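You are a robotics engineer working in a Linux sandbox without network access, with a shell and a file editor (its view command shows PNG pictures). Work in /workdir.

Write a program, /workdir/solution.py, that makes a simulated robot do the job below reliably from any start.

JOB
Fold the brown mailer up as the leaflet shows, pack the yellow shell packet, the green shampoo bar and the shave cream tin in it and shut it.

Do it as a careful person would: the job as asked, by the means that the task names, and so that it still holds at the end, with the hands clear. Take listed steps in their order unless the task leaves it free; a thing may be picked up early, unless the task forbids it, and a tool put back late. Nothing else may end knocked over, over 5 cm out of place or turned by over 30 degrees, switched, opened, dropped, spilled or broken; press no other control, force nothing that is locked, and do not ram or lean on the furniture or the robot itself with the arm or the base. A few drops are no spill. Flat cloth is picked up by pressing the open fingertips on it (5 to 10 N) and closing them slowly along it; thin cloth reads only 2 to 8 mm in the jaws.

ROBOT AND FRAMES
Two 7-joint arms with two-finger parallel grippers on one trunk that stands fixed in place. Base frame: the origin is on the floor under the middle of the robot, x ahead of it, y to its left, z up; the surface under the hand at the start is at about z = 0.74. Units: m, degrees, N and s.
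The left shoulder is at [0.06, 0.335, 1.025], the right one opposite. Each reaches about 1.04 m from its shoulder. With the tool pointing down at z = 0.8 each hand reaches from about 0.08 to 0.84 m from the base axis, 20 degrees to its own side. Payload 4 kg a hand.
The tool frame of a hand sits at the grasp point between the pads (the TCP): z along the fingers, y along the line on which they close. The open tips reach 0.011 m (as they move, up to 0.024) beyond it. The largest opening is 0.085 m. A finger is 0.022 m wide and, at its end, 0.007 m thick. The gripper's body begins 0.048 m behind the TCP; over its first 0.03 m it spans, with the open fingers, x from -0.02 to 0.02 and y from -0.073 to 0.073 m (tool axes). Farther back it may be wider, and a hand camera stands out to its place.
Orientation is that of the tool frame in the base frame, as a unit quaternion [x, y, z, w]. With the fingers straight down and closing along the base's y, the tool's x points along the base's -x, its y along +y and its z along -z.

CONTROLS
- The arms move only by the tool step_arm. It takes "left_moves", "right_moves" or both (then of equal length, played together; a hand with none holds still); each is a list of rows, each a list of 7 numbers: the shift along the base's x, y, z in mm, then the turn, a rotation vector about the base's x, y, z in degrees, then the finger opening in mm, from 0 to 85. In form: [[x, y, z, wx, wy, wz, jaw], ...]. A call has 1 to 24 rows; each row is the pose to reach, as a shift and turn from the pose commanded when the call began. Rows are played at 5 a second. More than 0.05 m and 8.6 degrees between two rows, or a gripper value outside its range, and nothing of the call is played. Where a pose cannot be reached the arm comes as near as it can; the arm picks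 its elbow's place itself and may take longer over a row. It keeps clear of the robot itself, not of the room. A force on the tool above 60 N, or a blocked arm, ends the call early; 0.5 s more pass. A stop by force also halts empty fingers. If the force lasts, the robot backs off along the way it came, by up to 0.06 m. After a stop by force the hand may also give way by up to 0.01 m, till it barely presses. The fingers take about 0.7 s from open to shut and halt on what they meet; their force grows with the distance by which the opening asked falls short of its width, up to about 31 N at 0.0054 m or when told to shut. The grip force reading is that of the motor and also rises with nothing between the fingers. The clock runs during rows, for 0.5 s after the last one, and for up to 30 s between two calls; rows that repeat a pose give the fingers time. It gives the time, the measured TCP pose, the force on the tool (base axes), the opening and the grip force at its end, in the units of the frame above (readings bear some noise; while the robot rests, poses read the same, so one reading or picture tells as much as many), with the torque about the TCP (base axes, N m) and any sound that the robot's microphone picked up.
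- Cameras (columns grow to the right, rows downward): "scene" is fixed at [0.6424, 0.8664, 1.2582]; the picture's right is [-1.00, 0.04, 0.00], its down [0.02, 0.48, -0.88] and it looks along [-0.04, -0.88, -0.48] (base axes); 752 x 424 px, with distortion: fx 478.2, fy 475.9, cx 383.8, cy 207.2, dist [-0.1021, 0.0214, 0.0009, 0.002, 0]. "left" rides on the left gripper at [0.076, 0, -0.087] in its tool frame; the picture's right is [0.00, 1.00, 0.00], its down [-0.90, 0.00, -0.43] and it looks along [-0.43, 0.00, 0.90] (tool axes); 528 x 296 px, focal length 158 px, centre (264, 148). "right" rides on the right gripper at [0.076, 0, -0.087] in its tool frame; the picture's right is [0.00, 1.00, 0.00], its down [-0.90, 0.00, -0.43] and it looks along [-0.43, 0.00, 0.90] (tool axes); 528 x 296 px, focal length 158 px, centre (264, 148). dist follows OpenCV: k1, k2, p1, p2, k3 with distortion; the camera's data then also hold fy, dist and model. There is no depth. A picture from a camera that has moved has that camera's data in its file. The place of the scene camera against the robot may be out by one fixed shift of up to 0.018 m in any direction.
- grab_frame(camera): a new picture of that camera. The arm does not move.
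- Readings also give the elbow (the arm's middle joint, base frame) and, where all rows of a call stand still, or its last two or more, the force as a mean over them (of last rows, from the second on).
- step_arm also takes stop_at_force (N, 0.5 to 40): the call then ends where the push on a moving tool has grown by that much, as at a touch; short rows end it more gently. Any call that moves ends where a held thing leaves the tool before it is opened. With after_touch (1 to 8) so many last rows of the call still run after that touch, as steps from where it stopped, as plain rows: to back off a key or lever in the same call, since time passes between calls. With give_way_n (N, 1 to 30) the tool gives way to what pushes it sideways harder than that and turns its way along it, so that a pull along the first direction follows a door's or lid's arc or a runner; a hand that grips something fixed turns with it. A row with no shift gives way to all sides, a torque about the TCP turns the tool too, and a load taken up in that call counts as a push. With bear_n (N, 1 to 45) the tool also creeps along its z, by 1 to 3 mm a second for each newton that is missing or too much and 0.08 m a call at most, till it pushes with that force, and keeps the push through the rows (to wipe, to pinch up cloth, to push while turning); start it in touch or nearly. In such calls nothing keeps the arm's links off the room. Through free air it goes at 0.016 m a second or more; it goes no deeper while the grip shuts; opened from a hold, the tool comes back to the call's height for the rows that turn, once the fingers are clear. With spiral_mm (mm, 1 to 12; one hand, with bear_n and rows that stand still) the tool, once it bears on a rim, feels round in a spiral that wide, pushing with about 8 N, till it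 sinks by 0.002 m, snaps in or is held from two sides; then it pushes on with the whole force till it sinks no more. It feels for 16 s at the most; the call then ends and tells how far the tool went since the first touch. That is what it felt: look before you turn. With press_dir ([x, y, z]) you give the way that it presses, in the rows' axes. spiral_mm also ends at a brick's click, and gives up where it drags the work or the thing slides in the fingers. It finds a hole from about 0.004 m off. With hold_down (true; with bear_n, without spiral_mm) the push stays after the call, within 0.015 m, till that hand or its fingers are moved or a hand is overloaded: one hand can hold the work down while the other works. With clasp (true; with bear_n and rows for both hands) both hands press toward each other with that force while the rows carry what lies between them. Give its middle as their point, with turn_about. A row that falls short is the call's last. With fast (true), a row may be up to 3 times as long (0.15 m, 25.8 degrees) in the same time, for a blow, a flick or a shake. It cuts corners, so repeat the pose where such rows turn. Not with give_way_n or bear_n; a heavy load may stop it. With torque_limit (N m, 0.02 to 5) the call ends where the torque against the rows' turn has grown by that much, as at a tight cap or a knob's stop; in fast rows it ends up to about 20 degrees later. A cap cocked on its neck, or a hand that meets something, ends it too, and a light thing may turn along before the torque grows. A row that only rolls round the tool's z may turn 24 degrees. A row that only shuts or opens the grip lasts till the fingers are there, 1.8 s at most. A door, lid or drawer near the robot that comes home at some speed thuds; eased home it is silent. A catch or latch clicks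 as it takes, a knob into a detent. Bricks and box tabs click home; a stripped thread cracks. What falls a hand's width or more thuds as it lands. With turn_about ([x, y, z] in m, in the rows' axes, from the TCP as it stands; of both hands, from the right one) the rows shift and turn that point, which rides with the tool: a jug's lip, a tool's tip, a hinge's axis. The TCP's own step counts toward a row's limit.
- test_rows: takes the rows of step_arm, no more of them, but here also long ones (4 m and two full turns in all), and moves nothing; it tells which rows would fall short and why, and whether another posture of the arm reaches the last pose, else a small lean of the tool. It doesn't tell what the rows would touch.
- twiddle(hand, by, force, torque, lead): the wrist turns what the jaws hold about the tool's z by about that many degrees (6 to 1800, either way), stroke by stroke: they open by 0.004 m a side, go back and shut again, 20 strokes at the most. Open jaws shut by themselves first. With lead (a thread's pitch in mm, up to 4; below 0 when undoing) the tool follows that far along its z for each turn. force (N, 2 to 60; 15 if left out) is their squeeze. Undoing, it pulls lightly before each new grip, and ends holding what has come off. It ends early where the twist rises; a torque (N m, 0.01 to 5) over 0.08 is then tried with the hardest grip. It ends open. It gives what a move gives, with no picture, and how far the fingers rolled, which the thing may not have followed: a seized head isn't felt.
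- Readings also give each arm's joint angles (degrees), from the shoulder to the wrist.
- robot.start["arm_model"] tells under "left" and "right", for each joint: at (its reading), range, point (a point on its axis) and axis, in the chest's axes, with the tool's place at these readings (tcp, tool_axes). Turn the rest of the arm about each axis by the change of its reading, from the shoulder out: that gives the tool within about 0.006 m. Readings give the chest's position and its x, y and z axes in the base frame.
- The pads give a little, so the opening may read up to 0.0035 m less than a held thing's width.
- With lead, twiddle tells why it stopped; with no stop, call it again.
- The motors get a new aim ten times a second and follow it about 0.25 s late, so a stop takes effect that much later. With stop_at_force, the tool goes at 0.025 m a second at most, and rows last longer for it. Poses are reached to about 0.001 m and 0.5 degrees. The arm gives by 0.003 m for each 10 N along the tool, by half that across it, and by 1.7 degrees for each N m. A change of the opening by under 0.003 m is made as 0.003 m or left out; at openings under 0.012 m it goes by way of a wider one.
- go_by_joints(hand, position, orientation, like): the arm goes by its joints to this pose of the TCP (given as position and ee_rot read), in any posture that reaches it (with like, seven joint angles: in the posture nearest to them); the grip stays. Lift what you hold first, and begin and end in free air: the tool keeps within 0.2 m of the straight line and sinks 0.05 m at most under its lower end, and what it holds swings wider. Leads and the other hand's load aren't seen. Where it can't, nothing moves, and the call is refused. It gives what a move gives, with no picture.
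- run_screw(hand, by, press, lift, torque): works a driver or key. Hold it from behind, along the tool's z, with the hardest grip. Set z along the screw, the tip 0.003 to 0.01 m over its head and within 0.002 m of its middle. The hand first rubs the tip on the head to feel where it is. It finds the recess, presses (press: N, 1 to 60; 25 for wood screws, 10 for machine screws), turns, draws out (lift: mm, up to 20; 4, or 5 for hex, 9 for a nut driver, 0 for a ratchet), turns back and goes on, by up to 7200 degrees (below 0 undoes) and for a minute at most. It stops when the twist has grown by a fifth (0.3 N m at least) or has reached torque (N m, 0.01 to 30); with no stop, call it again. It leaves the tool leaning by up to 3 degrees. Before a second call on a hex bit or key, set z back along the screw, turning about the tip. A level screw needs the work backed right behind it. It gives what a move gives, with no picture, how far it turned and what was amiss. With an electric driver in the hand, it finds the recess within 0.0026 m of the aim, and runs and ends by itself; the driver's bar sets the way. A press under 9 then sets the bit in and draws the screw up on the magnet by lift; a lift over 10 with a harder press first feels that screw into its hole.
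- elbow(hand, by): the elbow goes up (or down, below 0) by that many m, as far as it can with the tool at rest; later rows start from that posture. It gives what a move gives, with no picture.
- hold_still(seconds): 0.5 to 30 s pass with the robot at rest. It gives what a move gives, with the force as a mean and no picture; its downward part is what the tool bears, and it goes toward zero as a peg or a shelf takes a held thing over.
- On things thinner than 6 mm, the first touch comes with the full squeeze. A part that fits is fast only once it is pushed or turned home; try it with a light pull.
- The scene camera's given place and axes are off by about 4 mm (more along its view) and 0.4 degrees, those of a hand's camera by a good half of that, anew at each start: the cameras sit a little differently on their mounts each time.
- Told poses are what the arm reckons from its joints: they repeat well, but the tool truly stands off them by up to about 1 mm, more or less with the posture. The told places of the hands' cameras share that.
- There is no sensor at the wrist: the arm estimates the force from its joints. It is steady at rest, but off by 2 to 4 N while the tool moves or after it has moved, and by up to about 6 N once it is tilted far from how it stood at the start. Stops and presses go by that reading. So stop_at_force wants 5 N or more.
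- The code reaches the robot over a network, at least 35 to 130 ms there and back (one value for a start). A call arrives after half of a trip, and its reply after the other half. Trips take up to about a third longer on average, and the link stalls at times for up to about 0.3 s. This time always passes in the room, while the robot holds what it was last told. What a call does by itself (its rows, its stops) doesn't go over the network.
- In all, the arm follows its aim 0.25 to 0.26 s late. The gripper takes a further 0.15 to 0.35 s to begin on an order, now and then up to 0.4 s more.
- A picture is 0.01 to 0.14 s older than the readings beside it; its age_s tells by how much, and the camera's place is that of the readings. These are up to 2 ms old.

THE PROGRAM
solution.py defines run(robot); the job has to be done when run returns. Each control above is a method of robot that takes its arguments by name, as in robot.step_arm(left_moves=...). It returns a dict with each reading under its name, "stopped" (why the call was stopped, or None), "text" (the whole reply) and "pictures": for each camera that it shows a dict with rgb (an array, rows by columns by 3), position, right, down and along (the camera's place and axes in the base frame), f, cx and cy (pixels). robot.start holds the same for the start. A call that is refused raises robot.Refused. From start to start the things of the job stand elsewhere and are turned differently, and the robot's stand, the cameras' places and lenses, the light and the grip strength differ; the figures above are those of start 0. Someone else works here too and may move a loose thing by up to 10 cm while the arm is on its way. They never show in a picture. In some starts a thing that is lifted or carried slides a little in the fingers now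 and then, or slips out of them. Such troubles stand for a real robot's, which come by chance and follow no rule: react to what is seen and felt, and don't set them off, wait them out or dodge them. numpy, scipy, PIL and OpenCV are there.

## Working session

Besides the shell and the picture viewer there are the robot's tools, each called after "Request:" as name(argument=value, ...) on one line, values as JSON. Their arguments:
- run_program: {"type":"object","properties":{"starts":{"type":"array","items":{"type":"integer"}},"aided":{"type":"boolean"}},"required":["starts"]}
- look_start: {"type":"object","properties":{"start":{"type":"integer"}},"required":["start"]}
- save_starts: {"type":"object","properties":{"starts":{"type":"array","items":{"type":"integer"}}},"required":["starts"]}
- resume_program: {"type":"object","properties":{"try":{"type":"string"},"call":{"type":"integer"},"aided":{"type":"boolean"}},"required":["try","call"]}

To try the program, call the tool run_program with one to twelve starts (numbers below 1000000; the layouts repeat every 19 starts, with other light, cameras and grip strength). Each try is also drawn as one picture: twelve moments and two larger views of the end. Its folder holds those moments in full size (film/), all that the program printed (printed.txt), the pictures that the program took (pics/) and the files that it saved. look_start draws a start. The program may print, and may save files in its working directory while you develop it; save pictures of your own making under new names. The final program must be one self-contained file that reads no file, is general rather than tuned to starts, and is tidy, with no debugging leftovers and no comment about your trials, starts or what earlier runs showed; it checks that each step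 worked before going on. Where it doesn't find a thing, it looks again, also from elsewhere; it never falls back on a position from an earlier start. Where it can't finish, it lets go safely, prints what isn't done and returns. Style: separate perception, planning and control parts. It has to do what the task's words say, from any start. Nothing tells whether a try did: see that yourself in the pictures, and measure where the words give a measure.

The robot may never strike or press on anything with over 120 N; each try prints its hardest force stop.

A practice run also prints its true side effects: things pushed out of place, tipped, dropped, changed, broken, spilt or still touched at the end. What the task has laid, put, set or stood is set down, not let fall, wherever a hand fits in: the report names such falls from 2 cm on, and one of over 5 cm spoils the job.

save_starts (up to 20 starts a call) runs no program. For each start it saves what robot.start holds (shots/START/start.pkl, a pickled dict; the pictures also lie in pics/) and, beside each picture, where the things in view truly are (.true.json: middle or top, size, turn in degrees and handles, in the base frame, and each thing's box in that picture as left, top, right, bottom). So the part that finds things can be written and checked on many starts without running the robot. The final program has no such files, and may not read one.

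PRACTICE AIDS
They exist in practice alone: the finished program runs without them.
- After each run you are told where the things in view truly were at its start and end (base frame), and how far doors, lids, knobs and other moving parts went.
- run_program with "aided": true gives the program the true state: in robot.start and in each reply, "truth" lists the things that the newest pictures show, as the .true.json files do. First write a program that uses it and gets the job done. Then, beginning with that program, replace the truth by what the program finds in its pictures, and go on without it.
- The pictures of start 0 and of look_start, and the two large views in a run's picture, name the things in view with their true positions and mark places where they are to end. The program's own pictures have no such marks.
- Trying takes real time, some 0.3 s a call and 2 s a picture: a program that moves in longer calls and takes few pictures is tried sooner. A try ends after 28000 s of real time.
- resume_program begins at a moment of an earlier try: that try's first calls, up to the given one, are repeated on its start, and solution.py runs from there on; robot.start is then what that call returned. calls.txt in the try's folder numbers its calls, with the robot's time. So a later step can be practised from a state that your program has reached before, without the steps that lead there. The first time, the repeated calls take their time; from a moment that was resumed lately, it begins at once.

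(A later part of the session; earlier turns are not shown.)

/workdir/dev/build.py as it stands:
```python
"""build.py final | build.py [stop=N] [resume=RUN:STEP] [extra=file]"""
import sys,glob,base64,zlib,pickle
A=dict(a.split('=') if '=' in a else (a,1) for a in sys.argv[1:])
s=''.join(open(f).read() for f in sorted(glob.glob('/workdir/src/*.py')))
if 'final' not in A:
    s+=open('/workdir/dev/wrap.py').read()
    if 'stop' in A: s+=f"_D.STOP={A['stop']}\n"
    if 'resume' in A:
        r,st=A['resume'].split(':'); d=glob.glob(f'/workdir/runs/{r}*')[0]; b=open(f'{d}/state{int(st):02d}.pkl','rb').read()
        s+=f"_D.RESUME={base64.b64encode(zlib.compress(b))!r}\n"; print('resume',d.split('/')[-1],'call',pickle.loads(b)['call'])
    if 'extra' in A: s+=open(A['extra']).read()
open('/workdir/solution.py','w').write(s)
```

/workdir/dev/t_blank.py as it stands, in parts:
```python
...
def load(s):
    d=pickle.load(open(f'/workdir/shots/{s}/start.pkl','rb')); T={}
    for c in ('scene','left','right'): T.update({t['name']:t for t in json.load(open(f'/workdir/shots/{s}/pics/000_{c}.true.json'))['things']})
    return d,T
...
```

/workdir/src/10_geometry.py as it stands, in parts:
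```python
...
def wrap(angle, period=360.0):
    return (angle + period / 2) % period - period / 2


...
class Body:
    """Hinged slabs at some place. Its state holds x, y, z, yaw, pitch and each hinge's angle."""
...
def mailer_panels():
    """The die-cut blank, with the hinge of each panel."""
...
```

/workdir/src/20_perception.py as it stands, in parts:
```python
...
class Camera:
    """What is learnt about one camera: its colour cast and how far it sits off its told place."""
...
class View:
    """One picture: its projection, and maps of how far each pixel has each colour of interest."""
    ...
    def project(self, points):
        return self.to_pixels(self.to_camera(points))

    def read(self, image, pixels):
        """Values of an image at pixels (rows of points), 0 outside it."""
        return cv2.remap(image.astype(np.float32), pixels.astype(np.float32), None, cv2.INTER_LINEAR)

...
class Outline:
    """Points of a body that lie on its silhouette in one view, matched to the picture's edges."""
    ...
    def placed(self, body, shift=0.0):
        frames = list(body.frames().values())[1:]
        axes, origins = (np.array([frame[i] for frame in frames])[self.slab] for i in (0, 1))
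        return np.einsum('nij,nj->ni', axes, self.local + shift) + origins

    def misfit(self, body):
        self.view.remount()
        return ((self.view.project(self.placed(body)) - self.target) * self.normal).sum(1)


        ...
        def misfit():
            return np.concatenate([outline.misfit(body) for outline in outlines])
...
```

Request:
run_program(starts=[7,3,10,1], aided=true)

```text
start 7: the program ran to its end; ended at 99 s after 57 calls; force stops 0; side effects: none; picture: runs/040_start7/film.png
truly, at the start (base frame, m): brown mailer middle [0.562, 0.131, 0.741], turned -18.0 degrees; yellow shell packet middle [0.574, -0.14, 0.756], turned 86.0 degrees; brown mailer inside top [0.563, 0.135, 0.743], turned -18.0 degrees; green shampoo bar middle [0.654, -0.146, 0.756], turned 86.0 degrees; shave cream tin middle [0.734, -0.152, 0.756], turned 86.0 degrees; brown goods board middle [0.654, -0.146, 0.744], turned 86.0 degrees; brown mailer left outer wall middle [0.434, 0.172, 0.741], turned to -0.0 degrees (shut 90.0, open 0.0); brown mailer front wall middle [0.533, 0.041, 0.741], turned to 0.0 degrees (shut 90.0, open 0.0); brown mailer left front ear middle [0.418, 0.079, 0.741], turned to -0.0 degrees (shut 90.0, open 0.0); brown mailer left wall top middle [0.397, 0.184, 0.741], turned to -0.0 degrees (shut 90.0, open 0.0); brown mailer right front ear middle [0.649, 0.006, 0.741], turned to -0.0 degrees (shut 90.0, open 0.0); brown mailer left inner wall middle [0.36, 0.195, 0.741], turned to -0.0 degrees (shut 90.0, open 0.0); brown mailer left back ear middle [0.474, 0.257, 0.741], turned to 0.0 degrees (shut 90.0, open 0.0); brown mailer back wall middle [0.59, 0.222, 0.741], turned to -0.0 degrees (shut 90.0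, open 0.0); brown mailer left lid wing middle [0.51, 0.344, 0.741], turned to 0.0 degrees (shut 90.0, open 0.0); brown mailer right outer wall middle [0.689, 0.091, 0.741], turned to -0.0 degrees (shut 90.0, open 0.0)
truly, at the end (base frame, m): brown mailer middle [0.467, 0.211, 0.742], turned -46.0 degrees; yellow shell packet middle [0.574, -0.14, 0.756], turned 86.0 degrees; brown mailer inside top [0.47, 0.214, 0.743], turned -46.0 degrees; green shampoo bar middle [0.654, -0.146, 0.756], turned 86.0 degrees; shave cream tin middle [0.734, -0.152, 0.756], turned 86.0 degrees; brown mailer back wall middle [0.535, 0.277, 0.742], turned to -0.0 degrees (shut 90.0, open 0.0); brown mailer front wall middle [0.4, 0.145, 0.742], turned to 0.0 degrees (shut 90.0, open 0.0); brown mailer right outer wall middle [0.561, 0.115, 0.742], turned to 0.0 degrees (shut 90.0, open 0.0); brown mailer right back ear middle [0.619, 0.189, 0.742], turned to 0.0 degrees (shut 90.0, open 0.0); brown mailer left outer wall middle [0.374, 0.307, 0.742], turned to 0.0 degrees (shut 90.0, open 0.0); brown mailer left back ear middle [0.45, 0.363, 0.742], turned to 0.0 degrees (shut 90.0, open 0.0); brown mailer right front ear middle [0.485, 0.059, 0.742], turned to 0.0 degrees (shut 90.0, open 0.0); brown mailer left front ear middle [0.316, 0.233, 0.742], turned to 0.0 degrees (shut 90.0, open 0.0); brown mailer lid middle [0.602, 0.341, 0.742], turned to -0.0 degrees (shut 90.0, open 0.0); brown mailer right wall top middle [0.588, 0.087, 0.742], turned to 0.0 degrees (shut 90.0, open 0.0); brown mailer left wall top middle [0.347, 0.335, 0.742], turned to 0.0 degrees (shut 90.0, open 0.0)
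truly, parts that move: brown mailer left outer wall turns from 90 (shut) to 0 (open) degrees: -0 at the start, -0 to -0 on the way, 0 at the end; brown mailer front wall turns from 90 (shut) to 0 (open) degrees: 0 at the start, 0 to 0 on the way, 0 at the end; brown mailer left front ear turns from 90 (shut) to 0 (open) degrees: -0 at the start, -0 to -0 on the way, 0 at the end; brown mailer left wall top turns from 90 (shut) to 0 (open) degrees: -0 at the start, -0 to -0 on the way, 0 at the end; brown mailer right front ear turns from 90 (shut) to 0 (open) degrees: -0 at the start, -0 to -0 on the way, 0 at the end; brown mailer left inner wall turns from 90 (shut) to 0 (open) degrees: -0 at the start, -0 to -0 on the way, -0 at the end; brown mailer left back ear turns from 90 (shut) to 0 (open) degrees: 0 at the start, 0 to 0 on the way, 0 at the end; brown mailer back wall turns from 90 (shut) to 0 (open) degrees: -0 at the start, -0 to -0 on the way, -0 at the end
[576.1 -138. 748.] [-2.1 -2. -0.5 0.8] 0
 L3 green [656.7 -143.3 748.] [-2.7 -2.7 0. -4.4] 0
== 1 slide the mailer to where both hands reach it (call 5, 22s real)
#6 25s l:[0 0 102] F[0 0 0] w85 [1.4 1.6 0.1] 
 L4 ag0.42 n169 sp[0.4 0.2 0.1] err [1.6 -0.6 -0.1]
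#9 27s l:[0 0 11] F[1 0 2] w85 [1.6 -0.6 -0.1] 
#10 29s l:[1 0 3] F[1 0 2] w85 [1.6 -0.6 -0.1] 
#11 30s l:[1 0 3] F[-2 1 11] w86 [1.7 -0.7 -0.1] 
#12 35s l:[-94 60 3] F[6 -2 10] w86 [-86.8 30.8 -21.8] 
#13 37s l:[-1 -4 159] F[0 0 0] w85 [31.9 0.4 50.6] 
 L5 blank [484. 190.5 -39.6] err [2.6 -1. 0.3]
#16 41s l:[1 1 102] F[1 0 0] w85 [2.6 -1. 0.2] 
 L6 ag0.39 n163 sp[0.4 0.3 0.1] err [1.8 -0.3 -0.2]
#19 43s l:[0 -1 12] F[1 -1 1] w85 [1.8 -0.3 -0.2] 
#20 44s l:[0 0 3] F[1 0 2] w85 [1.8 -0.3 -0.2] 
#21 46s l:[0 0 3] F[-2 0 11] w86 [1.8 -0.3 -0.2] 
#22 50s l:[-14 24 3] F[5 -3 13] w86 [-17. 3.5 -4.6] 
#23 52s l:[-2 -4 160] F[-1 0 -2] w85 [16. -12.6 46.1] 
 L7 blank [473. 205.8 -43.3] err [0.7 -1.7 -0.6]
#26 55s l:[1 1 102] F[1 0 1] w85 [0.7 -1.7 -0.6] 
 L8 ag0.45 n199 sp[0.3 0.3 0.1] err [1.3 -0.2 -0.2]
#29 57s l:[-1 0 12] F[0 0 1] w85 [1.3 -0.2 -0.2] 
#30 59s l:[-1 0 3] F[1 0 2] w85 [1.3 -0.2 -0.2] 
#31 60s l:[-1 0 3] F[-1 -1 10] w86 [1.3 -0.2 -0.2] 
#32 64s l:[2 20 3] F[3 -1 10] w86 [-0.5 -0.1 -0.6] 
#33 66s l:[-2 -2 160] F[0 1 2] w85 [13.8 -14.5 45.5] 
 L9 blank [471.7 207.9 -44.] err [0.3 -2.1 -0.5]
#36 69s l:[0 0 102] F[1 0 1] w85 [0.3 -2.1 -0.5] 
 L10 ag0.50 n233 sp[0.3 0.3 0.1] err [1.4 -0.6 -0.2]
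#39 71s l:[0 0 12] F[1 0 3] w85 [1.4 -0.6 -0.2] 
#40 72s l:[0 0 3] F[1 -2 3] w85 [1.4 -0.6 -0.2] 
#41 74s l:[0 0 3] F[0 -2 11] w86 [1.4 -0.6 -0.2] 
#42 77s l:[5 19 2] F[2 -1 11] w86 [-0.7 0. -0.7] 
#43 79s l:[-2 -2 161] F[-1 2 3] w85 [11.2 -16.2 44.9] 
 L11 blank [469.5 210.7 -44.6] err [0.7 -1.8 -0.5]
#46 83s l:[-1 0 102] F[1 -1 1] w85 [0.7 -1.8 -0.5] 
 L12 ag0.47 n218 sp[0.3 0.3 0.1] err [1.5 -0.4 -0.2]
#49 85s l:[0 0 12] F[2 0 0] w85 [1.5 -0.4 -0.2] 
#50 86s l:[0 0 3] F[1 0 2] w85 [1.5 -0.4 -0.2] 
#51 88s l:[0 0 3] F[0 -1 10] w86 [1.5 -0.4 -0.2] 
#52 92s l:[8 19 2] F[3 -1 10] w86 [0.2 0.1 -0.8] 
#53 94s l:[-1 -2 161] F[0 2 0] w85 [9.1 -17.5 44.2] 
 L13 blank [467.1 212.8 -45.9] err [1.6 -1. 0.]
Giving up because the mailer does not slide into place. Not done: slide the mailer to where both hands reach it.
#56 97s l:[6 17 281] F[1 -1 -1] w85 [1.6 -1. 0.1] 
#57 99s r:[276 -264 320] F[0 0 -1] w85 [1.6 -1. 0.] 
END 175s real [467.5 210.9 -45.8] LO0 F0 LFE0 LT0 RFE0 LI-0 LBE0 B-0 LW0 RO0 LID-0 T-0 RBE0 RT0

start 3: the program ran to its end; ended at 87 s after 58 calls; force stops 0; side effects: none; picture: runs/040_start3/film.png
truly, at the start (base frame, m): brown mailer middle [0.435, 0.073, 0.741], turned -133.0 degrees; yellow shell packet middle [0.391, -0.268, 0.756], turned 56.0 degrees; brown mailer inside top [0.438, 0.07, 0.743], turned -133.0 degrees; green shampoo bar middle [0.458, -0.313, 0.756], turned 56.0 degrees; shave cream tin middle [0.524, -0.358, 0.756], turned 56.0 degrees; brown goods board middle [0.458, -0.313, 0.744], turned 56.0 degrees; brown mailer right outer wall middle [0.344, -0.025, 0.741], turned to -0.0 degrees (shut 90.0, open 0.0); brown mailer right front ear middle [0.284, 0.048, 0.741], turned to -0.0 degrees (shut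 90.0, open 0.0); brown mailer right wall top middle [0.317, -0.053, 0.741], turned to 0.0 degrees (shut 90.0, open 0.0); brown mailer right back ear middle [0.42, -0.079, 0.741], turned to 0.0 degrees (shut 90.0, open 0.0); brown mailer front wall middle [0.366, 0.137, 0.741], turned to 0.0 degrees (shut 90.0, open 0.0); brown mailer back wall middle [0.504, 0.009, 0.741], turned to -0.0 degrees (shut 90.0, open 0.0); brown mailer right inner wall middle [0.291, -0.081, 0.741], turned to 0.0 degrees (shut 90.0, open 0.0); brown mailer right lid wing middle [0.495, -0.138, 0.741], turned to 0.0 degrees (shut 90.0, open 0.0); brown mailer lid middle [0.572, -0.055, 0.741], turned to -0.0 degrees (shut 90.0, open 0.0); brown mailer left outer wall middle [0.526, 0.171, 0.741], turned to -0.0 degrees (shut 90.0, open 0.0)
truly, at the end (base frame, m): brown mailer middle [0.457, 0.136, 0.741], turned -124.0 degrees; yellow shell packet middle [0.391, -0.268, 0.756], turned 56.0 degrees; brown mailer inside top [0.46, 0.133, 0.743], turned -124.0 degrees; green shampoo bar middle [0.458, -0.313, 0.756], turned 56.0 degrees; shave cream tin middle [0.524, -0.358, 0.756], turned 56.0 degrees; brown mailer front wall middle [0.379, 0.188, 0.742], turned to 0.0 degrees (shut 90.0, open 0.0); brown mailer back wall middle [0.535, 0.083, 0.741], turned to -0.0 degrees (shut 90.0, open 0.0); brown mailer left outer wall middle [0.532, 0.247, 0.742], turned to 0.0 degrees (shut 90.0, open 0.0); brown mailer left front ear middle [0.448, 0.288, 0.742], turned to 0.0 degrees (shut 90.0, open 0.0); brown mailer right outer wall middle [0.382, 0.025, 0.742], turned to 0.0 degrees (shut 90.0, open 0.0); brown mailer right front ear middle [0.312, 0.087, 0.742], turned to 0.0 degrees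 (shut 90.0, open 0.0); brown mailer left back ear middle [0.602, 0.184, 0.742], turned to 0.0 degrees (shut 90.0, open 0.0); brown mailer left wall top middle [0.554, 0.279, 0.742], turned to 0.0 degrees (shut 90.0, open 0.0); brown mailer right back ear middle [0.466, -0.017, 0.742], turned to 0.0 degrees (shut 90.0, open 0.0); brown mailer right wall top middle [0.36, -0.008, 0.742], turned to -0.0 degrees (shut 90.0, open 0.0); brown mailer left inner wall middle [0.575, 0.311, 0.742], turned to -0.0 degrees (shut 90.0, open 0.0)
truly, parts that move: brown mailer right outer wall turns from 90 (shut) to 0 (open) degrees: -0 at the start, -0 to -0 on the way, 0 at the end; brown mailer right front ear turns from 90 (shut) to 0 (open) degrees: -0 at the start, -0 to -0 on the way, 0 at the end; brown mailer right wall top turns from 90 (shut) to 0 (open) degrees: 0 at the start, 0 to 0 on the way, -0 at the end; brown mailer right back ear turns from 90 (shut) to 0 (open) degrees: 0 at the start, 0 to 0 on the way, 0 at the end; brown mailer front wall turns from 90 (shut) to 0 (open) degrees: 0 at the start, 0 to 0 on the way, 0 at the end; brown mailer back wall turns from 90 (shut) to 0 (open) degrees: -0 at the start, -0 to -0 on the way, -0 at the end; brown mailer right inner wall turns from 90 (shut) to 0 (open) degrees: 0 at the start, 0 to 0 on the way, -0 at the end; brown mailer right lid wing turns from 90 (shut) to 0 (open) degrees: 0 at the start, 0 to 0 on the way, 0 at the end
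0.3] 0
== 1 slide the mailer to where both hands reach it (call 5, 17s real)
#6 20s l:[0 0 101] F[-2 0 2] w85 [-1.6 -1.5 -0.1] 
 L4 ag0.66 n354 sp[0.2 0.2 0.] err [-1.6 0.2 0.]
#9 22s l:[0 0 12] F[-1 0 1] w85 [-1.6 0.2 0.] 
#10 23s l:[-1 0 2] F[-2 0 3] w85 [-1.6 0.2 0.] 
#11 24s l:[-1 0 2] F[-3 -2 10] w86 [-1.5 0.3 0.1] 
#12 28s l:[-64 -42 2] F[2 2 10] w86 [-49. -16.4 6.8] 
#13 30s l:[-4 -1 161] F[0 2 0] w85 [29.9 10. -36.2] 
 L5 blank [454.8 118.3 -126.1] err [-1.6 -0.9 -0.1]
#16 33s l:[0 0 102] F[0 0 0] w85 [-1.5 -0.9 -0.1] 
 L6 ag0.71 n345 sp[0.2 0.2 0.] err [-1.6 0.1 0.]
#19 35s l:[1 0 12] F[-1 0 0] w85 [-1.6 0.1 0.] 
#20 36s l:[0 0 2] F[-2 -1 2] w85 [-1.6 0.1 0.] 
#21 37s l:[0 0 2] F[-2 -3 9] w86 [-1.6 0.1 0.] 
#22 41s l:[-18 -23 2] F[2 0 10] w86 [-8.5 -2.3 1.3] 
#23 ! stopped in row 3 (left hand): the held thing left the tool; 
#24 44s l:[0 0 162] F[1 1 1] w85 [21.9 12.2 -34.9] 
 L7 blank [457.1 126.5 -124.8] err [-1.3 -0.8 -0.1]
#27 46s l:[1 0 102] F[-1 1 1] w85 [-1.2 -0.8 -0.1] 
 L8 ag0.71 n346 sp[0.2 0.2 0.] err [-1.6 0. 0.1]
#30 48s l:[-1 0 12] F[-1 1 1] w85 [-1.6 0. 0.1] 
#31 49s l:[-1 1 2] F[-3 -1 4] w85 [-1.6 0. 0.1] 
#32 50s l:[-1 1 2] F[-3 -3 11] w86 [-1.6 0. 0.1] 
#33 54s l:[-13 -20 2] F[1 3 9] w86 [-4.8 -1.6 0.6] 
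#34 56s l:[-2 -1 161] F[-1 2 1] w85 [17.4 12.1 -34.3] 
 L9 blank [457.7 131.1 -124.2] err [-0.9 -1.3 -0.1]
#37 59s l:[0 0 101] F[-1 -1 2] w85 [-0.9 -1.3 -0.1] 
 L10 ag0.76 n364 sp[0.2 0.2 0.] err [-1.4 -0.3 0.]
#40 61s l:[0 0 12] F[-1 2 2] w85 [-1.4 -0.3 0.] 
#41 62s l:[1 0 2] F[-1 1 3] w85 [-1.4 -0.3 0.] 
#42 63s l:[1 0 2] F[0 -1 10] w86 [-1.4 -0.3 0.] 
#43 67s l:[-8 -17 2] F[1 2 7] w86 [-2.4 -0.8 0.4] 
#44 69s l:[-2 -1 160] F[-1 2 -1] w85 [15.9 12.1 -34.] 
 L11 blank [457.2 132.7 -124.] err [-1.2 -0.9 -0.]
#47 72s l:[0 0 101] F[-2 -1 0] w85 [-1.1 -0.9 -0.1] 
 L12 ag0.76 n360 sp[0.2 0.2 0.] err [-1.3 -0.1 0.1]
#50 74s l:[1 0 12] F[-2 0 2] w85 [-1.3 -0.1 0.1] 
#51 75s l:[0 0 2] F[-1 0 2] w85 [-1.3 -0.1 0.1] 
#52 76s l:[0 0 2] F[-1 -2 10] w86 [-1.3 -0.1 0.1] 
#53 80s l:[-6 -16 2] F[2 2 11] w86 [-1.9 -0.3 0.2] 
#54 82s l:[-2 -1 161] F[0 0 0] w85 [14.3 12. -34.] 
 L13 blank [457.2 134.1 -124.] err [-1.2 -1.1 -0.]
Giving up because the mailer does not slide into place. Not done: slide the mailer to where both hands reach it.
#57 85s l:[-8 -21 281] F[0 0 -1] w85 [-1.1 -1.2 -0.] 
#58 87s r:[245 180 320] F[0 0 0] w85 [-1.2 -1.1 -0.] 
END 156s real [457. 135.7 -124.] RO0 RFE0 RT-0 RBE0 F0 B-0 RI-0 RW0 LID0 LO0 LFE0 LT0 LI-0 LBE0 LW0 T-0

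start 10: the program ran to its end; ended at 45 s after 22 calls; force stops 0; side effects: none; picture: runs/040_start10/film.png
truly, at the start (base frame, m): brown mailer middle [0.444, 0.263, 0.741], turned -93.0 degrees; yellow shell packet middle [0.555, -0.192, 0.756], turned -152.0 degrees; brown mailer inside top [0.448, 0.262, 0.743], turned -93.0 degrees; green shampoo bar middle [0.517, -0.121, 0.756], turned -152.0 degrees; shave cream tin middle [0.479, -0.051, 0.756], turned -152.0 degrees; brown mailer back wall middle [0.538, 0.258, 0.741], turned to -0.0 degrees (shut 90.0, open 0.0); brown mailer left outer wall middle [0.45, 0.396, 0.741], turned to -0.0 degrees (shut 90.0, open 0.0); brown mailer front wall middle [0.349, 0.267, 0.741], turned to 0.0 degrees (shut 90.0, open 0.0); brown mailer left back ear middle [0.543, 0.379, 0.741], turned to 0.0 degrees (shut 90.0, open 0.0); brown goods board middle [0.517, -0.121, 0.744], turned -152.0 degrees; brown mailer left front ear middle [0.357, 0.389, 0.741], turned to -0.0 degrees (shut 90.0, open 0.0); brown mailer left wall top middle [0.452, 0.435, 0.741], turned to 0.0 degrees (shut 90.0, open 0.0); brown mailer right outer wall middle [0.437, 0.129, 0.741], turned to -0.0 degrees (shut 90.0, open 0.0); brown mailer left inner wall middle [0.454, 0.473, 0.741], turned to 0.0 degrees (shut 90.0, open 0.0); brown mailer right back ear middle [0.53, 0.137, 0.741], turned to 0.0 degrees (shut 90.0, open 0.0); brown mailer right inner wall middle [0.433, 0.052, 0.741], turned to 0.0 degrees (shut 90.0, open 0.0)
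truly, at the end (base frame, m): brown mailer middle [0.487, 0.307, 0.742], turned -92.0 degrees; yellow shell packet middle [0.555, -0.192, 0.756], turned -152.0 degrees; brown mailer inside top [0.491, 0.307, 0.743], turned -92.0 degrees; green shampoo bar middle [0.517, -0.121, 0.756], turned -152.0 degrees; shave cream tin middle [0.479, -0.051, 0.756], turned -152.0 degrees; brown mailer right inner wall middle [0.48, 0.096, 0.742], turned to 0.0 degrees (shut 90.0, open 0.0); brown mailer left inner wall middle [0.493, 0.518, 0.742], turned to -0.0 degrees (shut 90.0, open 0.0); brown mailer left wall top middle [0.492, 0.48, 0.742], turned to -0.0 degrees (shut 90.0, open 0.0); brown mailer right wall top middle [0.481, 0.135, 0.742], turned to 0.0 degrees (shut 90.0, open 0.0); brown mailer left outer wall middle [0.491, 0.441, 0.742], turned to 0.0 degrees (shut 90.0, open 0.0); brown mailer right outer wall middle [0.483, 0.173, 0.742], turned to 0.0 degrees (shut 90.0, open 0.0); brown mailer left back ear middle [0.584, 0.426, 0.742], turned to 0.0 degrees (shut 90.0, open 0.0); brown mailer right front ear middle [0.39, 0.189, 0.742], turned to 0.0 degrees (shut 90.0, open 0.0); brown mailer right back ear middle [0.576, 0.183, 0.742], turned to 0.0 degrees (shut 90.0, open 0.0); brown mailer left front ear middle [0.398, 0.432, 0.742], turned to 0.0 degrees (shut 90.0, open 0.0); brown goods board middle [0.517, -0.121, 0.744], turned -152.0 degrees
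truly, parts that move: brown mailer back wall turns from 90 (shut) to 0 (open) degrees: -0 at the start, -0 to -0 on the way, -0 at the end; brown mailer left outer wall turns from 90 (shut) to 0 (open) degrees: -0 at the start, -0 to -0 on the way, 0 at the end; brown mailer front wall turns from 90 (shut) to 0 (open) degrees: 0 at the start, 0 to 0 on the way, 0 at the end; brown mailer left back ear turns from 90 (shut) to 0 (open) degrees: 0 at the start, 0 to 0 on the way, 0 at the end; brown mailer left front ear turns from 90 (shut) to 0 (open) degrees: -0 at the start, -0 to -0 on the way, 0 at the end; brown mailer left wall top turns from 90 (shut) to 0 (open) degrees: 0 at the start, 0 to 0 on the way, -0 at the end; brown mailer right outer wall turns from 90 (shut) to 0 (open) degrees: -0 at the start, -0 to -0 on the way, 0 at the end; brown mailer left inner wall turns from 90 (shut) to 0 (open) degrees: 0 at the start, 0 to 0 on the way, -0 at the end
== 0 find the mailer and the goods (call 0, 0s real)
#3 20s l:[500 250 200] F[-1 0 -1] w85 r:[470 -170 200] F[0 1 1] w85 
 L1 blank [441.1 261.6 -93.] err [-1.1 2.4 0.2]
 L2 yellow [551.9 -190. 748.] [3.1 -2. -0.5 -0.5] 0
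 L3 green [514.2 -120.2 748.] [2.8 -0.8 0. -1.] 0
== 1 slide the mailer to where both hands reach it (call 5, 21s real)
#6 23s l:[0 0 103] F[0 0 1] w85 [-1.1 2.4 0.2] 
 L4 ag0.59 n261 sp[0.2 0.4 0.1] err [-1.5 4.1 -0.1]
#9 25s l:[0 0 12] F[0 0 0] w85 [-1.5 4.1 -0.1] 
#10 26s l:[0 0 3] F[0 0 1] w85 [-1.5 4.1 -0.1] 
#11 27s l:[1 0 2] F[0 -2 10] w86 [-1.5 4.1 -0.1] 
#12 30s l:[-52 43 2] F[-2 -1 11] w86 [-48.5 45.5 1.] 
#13 32s l:[1 0 163] F[0 0 0] w85 [2.9 1.9 -1.8] 
 L5 blank [482.6 305.9 -91.7] err [-1.4 4.2 -0.1]
#16 38s l:[-150 21 110] F[0 -1 1] w85 r:[150 0 110] F[-1 0 1] w85 [-1.4 4.1 -0.1] 
#20 44s l:[-240 20 110] F[1 0 2] w85 r:[240 0 110] F[-2 -1 0] w85 [-1.4 4.1 -0.1] 
The mailer is folded, packed and shut.
END 60s real [486.8 307.2 -91.8] B-0 LO0 F0 LBE0 LFE0 LT-0 RO0 LI-0 RBE0 RI0 LID-0 RW0 RT0 LW0 RFE0

start 1: the program ran to its end; ended at 86 s after 57 calls; force stops 0; side effects: none; picture: runs/040_start1/film.png
truly, at the start (base frame, m): brown mailer middle [0.418, 0.198, 0.741], turned -70.0 degrees; yellow shell packet middle [0.439, -0.275, 0.756], turned 100.0 degrees; brown mailer inside top [0.422, 0.2, 0.743], turned -70.0 degrees; green shampoo bar middle [0.518, -0.262, 0.756], turned 100.0 degrees; shave cream tin middle [0.597, -0.248, 0.756], turned 100.0 degrees; brown goods board middle [0.518, -0.262, 0.744], turned 100.0 degrees; brown mailer front wall middle [0.33, 0.165, 0.741], turned to 0.0 degrees (shut 90.0, open 0.0); brown mailer back wall middle [0.507, 0.231, 0.741], turned to -0.0 degrees (shut 90.0, open 0.0); brown mailer right outer wall middle [0.465, 0.073, 0.741], turned to -0.0 degrees (shut 90.0, open 0.0); brown mailer right front ear middle [0.373, 0.052, 0.741], turned to -0.0 degrees (shut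 90.0, open 0.0); brown mailer right back ear middle [0.548, 0.117, 0.741], turned to 0.0 degrees (shut 90.0, open 0.0); brown mailer right wall top middle [0.478, 0.036, 0.741], turned to 0.0 degrees (shut 90.0, open 0.0); brown mailer left outer wall middle [0.372, 0.324, 0.741], turned to -0.0 degrees (shut 90.0, open 0.0); brown mailer right inner wall middle [0.492, 0.0, 0.741], turned to 0.0 degrees (shut 90.0, open 0.0); brown mailer left front ear middle [0.289, 0.28, 0.741], turned to -0.0 degrees (shut 90.0, open 0.0); brown mailer left back ear middle [0.463, 0.344, 0.741], turned to 0.0 degrees (shut 90.0, open 0.0)
truly, at the end (base frame, m): brown mailer middle [0.486, 0.157, 0.742], turned -82.0 degrees; yellow shell packet middle [0.439, -0.275, 0.756], turned 100.0 degrees; brown mailer inside top [0.49, 0.158, 0.743], turned -82.0 degrees; green shampoo bar middle [0.518, -0.262, 0.756], turned 100.0 degrees; shave cream tin middle [0.597, -0.248, 0.756], turned 100.0 degrees; brown mailer front wall middle [0.393, 0.144, 0.742], turned to 0.0 degrees (shut 90.0, open 0.0); brown mailer back wall middle [0.58, 0.17, 0.742], turned to -0.0 degrees (shut 90.0, open 0.0); brown mailer right outer wall middle [0.505, 0.025, 0.742], turned to 0.0 degrees (shut 90.0, open 0.0); brown mailer left outer wall middle [0.468, 0.29, 0.742], turned to 0.0 degrees (shut 90.0, open 0.0); brown mailer right front ear middle [0.411, 0.024, 0.742], turned to 0.0 degrees (shut 90.0, open 0.0); brown mailer right back ear middle [0.595, 0.05, 0.742], turned to 0.0 degrees (shut 90.0, open 0.0); brown mailer left front ear middle [0.377, 0.265, 0.742], turned to 0.0 degrees (shut 90.0, open 0.0); brown mailer left back ear middle [0.562, 0.29, 0.742], turned to 0.0 degrees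 (shut 90.0, open 0.0); brown mailer right wall top middle [0.51, -0.014, 0.742], turned to 0.0 degrees (shut 90.0, open 0.0); brown mailer left wall top middle [0.463, 0.329, 0.742], turned to -0.0 degrees (shut 90.0, open 0.0); brown goods board middle [0.518, -0.262, 0.744], turned 100.0 degrees
truly, parts that move: brown mailer front wall turns from 90 (shut) to 0 (open) degrees: 0 at the start, 0 to 0 on the way, 0 at the end; brown mailer back wall turns from 90 (shut) to 0 (open) degrees: -0 at the start, -0 to -0 on the way, -0 at the end; brown mailer right outer wall turns from 90 (shut) to 0 (open) degrees: -0 at the start, -0 to -0 on the way, 0 at the end; brown mailer right front ear turns from 90 (shut) to 0 (open) degrees: -0 at the start, -0 to -0 on the way, 0 at the end; brown mailer right back ear turns from 90 (shut) to 0 (open) degrees: 0 at the start, 0 to 0 on the way, 0 at the end; brown mailer right wall top turns from 90 (shut) to 0 (open) degrees: 0 at the start, 0 to 0 on the way, 0 at the end; brown mailer left outer wall turns from 90 (shut) to 0 (open) degrees: -0 at the start, -0 to -0 on the way, 0 at the end; brown mailer right inner wall turns from 90 (shut) to 0 (open) degrees: 0 at the start, 0 to 0 on the way, -0 at the end
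74.1 748.] [-0.7 -0.9 -0.5 0.1] 0
 L3 green [519.5 -259.1 748.] [-1.5 -2.9 0. -0.] 0
== 1 slide the mailer to where both hands reach it (call 5, 21s real)
#6 24s l:[-1 0 102] F[-2 -1 0] w85 [-1.9 1.4 -0.3] 
 L4 ag0.83 n425 sp[0.1 0.2 0.] err [-2.3 0.6 -0.2]
#9 26s l:[0 0 12] F[-2 0 -1] w85 [-2.3 0.6 -0.2] 
#10 27s l:[1 0 3] F[-1 -1 1] w85 [-2.3 0.6 -0.2] 
#11 29s l:[1 0 3] F[-2 -3 11] w86 [-2.3 0.6 -0.2] 
#12 32s l:[66 46 3] F[-4 -3 9] w86 [49.3 47.9 -10.5] 
#13 34s l:[1 -1 161] F[0 0 -1] w85 [-16.2 -4. 10.] 
 L5 blank [479.8 163.8 -79.9] err [-2.1 1.6 -0.1]
#16 37s l:[0 0 101] F[-1 -1 0] w85 [-2.3 1.5 -0.1] 
 L6 ag0.85 n400 sp[0.1 0.2 0.] err [-2.3 1.1 -0.1]
#19 39s l:[1 0 12] F[-1 -1 -2] w85 [-2.3 1.1 -0.1] 
#20 40s l:[-1 1 3] F[-1 0 1] w85 [-2.3 1.1 -0.1] 
#21 42s l:[0 1 3] F[-2 -2 11] w86 [-1.9 1.1 -0.2] 
#22 44s l:[13 3 3] F[-5 -2 9] w86 [5.3 4.6 -1.9] 
#23 46s l:[1 -1 160] F[-1 1 0] w85 [-9.3 0.8 8.1] 
 L7 blank [484.8 156.6 -81.7] err [-2.6 1.3 -0.2]
#26 48s l:[0 -1 102] F[0 0 0] w85 [-2.5 1.2 -0.1] 
 L8 ag0.82 n380 sp[0.1 0.2 0.] err [-2.3 1. -0.1]
#29 50s l:[1 0 12] F[0 0 0] w85 [-2.3 1. -0.1] 
#30 52s l:[1 0 3] F[-1 -1 1] w85 [-2.3 1. -0.1] 
#31 53s l:[1 0 3] F[-2 -2 10] w86 [-2.1 1.2 -0.1] 
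#32 55s l:[6 0 3] F[-6 -3 14] w86 [-1.9 1.4 -0.3] 
#33 57s l:[0 -1 161] F[-1 -1 0] w85 [-8.8 1.1 8.] 
 L9 blank [485. 156.4 -81.8] err [-2.3 1.4 -0.2]
#36 60s l:[0 0 102] F[-1 0 0] w85 [-2.3 1.5 -0.2] 
 L10 ag0.82 n375 sp[0.1 0.2 0.] err [-2.7 1.1 -0.2]
#39 62s l:[0 -1 12] F[-1 0 1] w85 [-2.7 1.1 -0.2] 
#40 63s l:[0 0 3] F[-1 -1 1] w85 [-2.6 1.1 -0.1] 
#41 64s l:[1 0 3] F[-1 -2 9] w86 [-2.4 1.1 -0.1] 
#42 66s l:[5 0 3] F[-2 -1 9] w86 [-2.4 1.1 -0.1] 
#43 68s l:[0 -1 159] F[0 0 0] w85 [-8.3 1.1 8.1] 
 L11 blank [485.2 156.1 -81.8] err [-2.1 1.2 -0.1]
#46 71s l:[0 -1 102] F[-1 0 0] w85 [-2.2 1.3 -0.1] 
 L12 ag0.80 n373 sp[0.1 0.3 0.] err [-2.2 1. -0.1]
#49 73s l:[0 0 12] F[0 0 0] w85 [-2.2 1. -0.1] 
#50 74s l:[0 1 3] F[-1 -1 0] w85 [-2.2 1. -0.1] 
#51 75s l:[0 1 3] F[-2 -4 12] w86 [-2.2 1. -0.1] 
#52 78s l:[5 1 3] F[-4 -2 9] w86 [-1.4 1.1 -0.3] 
#53 80s l:[1 -2 159] F[1 -1 -1] w85 [-7.2 1.4 7.9] 
 L13 blank [485.5 154.8 -82.] err [-2.2 1.2 -0.1]
Giving up because the mailer does not slide into place. Not done: slide the mailer to where both hands reach it.
#56 83s l:[6 -2 279] F[0 0 -1] w85 [-2.2 1.2 -0.1] 
#57 86s r:[319 -61 320] F[-1 2 1] w85 [-2.3 1.3 -0.2] 
END 143s real [486.4 157.3 -82.1] F0 B-0 RO0 RFE0 RBE0 RT0 LO0 RI-0 LFE0 LBE0 LID-0 LW0 RW0 LT-0 T-0
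```

```bash
cd /workdir; ls -la --time-style=full-iso runs/040_start*/printed.txt | cut -c30-; ls runs/040_start7 | tr '\n' ' '
cat > dev/looks.py <<'E'
import pickle,glob,sys,numpy as np
exec(''.join(open(f).read() for f in sorted(glob.glob('/workdir/src/*.py'))))
np.set_printoptions(precision=1,suppress=True,linewidth=220)
def loadlook(run,n):
    f=run if n is None else glob.glob(f'/workdir/runs/{run}/look{n:03d}_*.pkl')[0]
    d=pickle.load(open(f,'rb')); V=[]
    for pic,bl,gain,st in d['views']:
        pic=dict(pic,rgb=cv2.imdecode(pic['rgb'],1)); c=Camera.__new__(Camera); c.gain=gain; c.state=st
        v=View(pic,c,bl); v.rgb=pic['rgb']; V.append(v)
    return d,V
def draw(v,b,k=1.5,maps=False):
    im=cv2.resize(v.rgb if not maps else (np.dstack([v.shade[b.colour].clip(0,1)]*2+[~v.known])*255).astype(np.uint8),None,fx=k,fy=k,interpolation=cv2.INTER_CUBIC)
    if not maps: im[cv2.resize(v.known.astype(np.uint8),None,fx=k,fy=k)==0]//=np.array([1,1,1],np.uint8)
    o=Outline(b,v,2); P=v.project(o.placed(b)); e=o.misfit(b)
    for p,f,ee in zip(P,o.found,e): cv2.circle(im,tuple(np.round((p+.5)*k-.5).astype(int)),1,(0,255,0) if f and abs(ee)<1.3 else (255,0,0),-1)
    return im
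def save(rows): cv2.imwrite('/workdir/tmp/a.png',np.vstack([np.hstack(r) for r in rows])[...,::-1])
if __name__=='__main__':
    rows=[]
    for a in sys.argv[1:]:
        if a[0]=='-': continue
        run,n=a.split(':'); d,V=loadlook(run,int(n)); b=Body(mailer_panels(),'card',**d['result'])
        rows.append([draw(v,b,1.3) for v in V])
        if '-m' in sys.argv: rows.append([draw(v,b,1.3,True) for v in V])
    save(rows)
E
python3 dev/looks.py 040_start7:6 -m
```

```text
 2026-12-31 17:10:03.748343054 +0000 runs/040_start1/printed.txt
 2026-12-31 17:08:41.240340039 +0000 runs/040_start10/printed.txt
 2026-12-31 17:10:16.660343526 +0000 runs/040_start3/printed.txt
 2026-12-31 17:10:34.944344195 +0000 runs/040_start7/printed.txt
calls.txt film film.png look001_blank.pkl look002_good.pkl look003_good.pkl look004_track.pkl look005_blank.pkl look006_track.pkl look007_blank.pkl look008_track.pkl look009_blank.pkl look010_track.pkl look011_blank.pkl look012_track.pkl look013_blank.pkl pics printed.txt solution.py state00.pkl state01.pkl 
```

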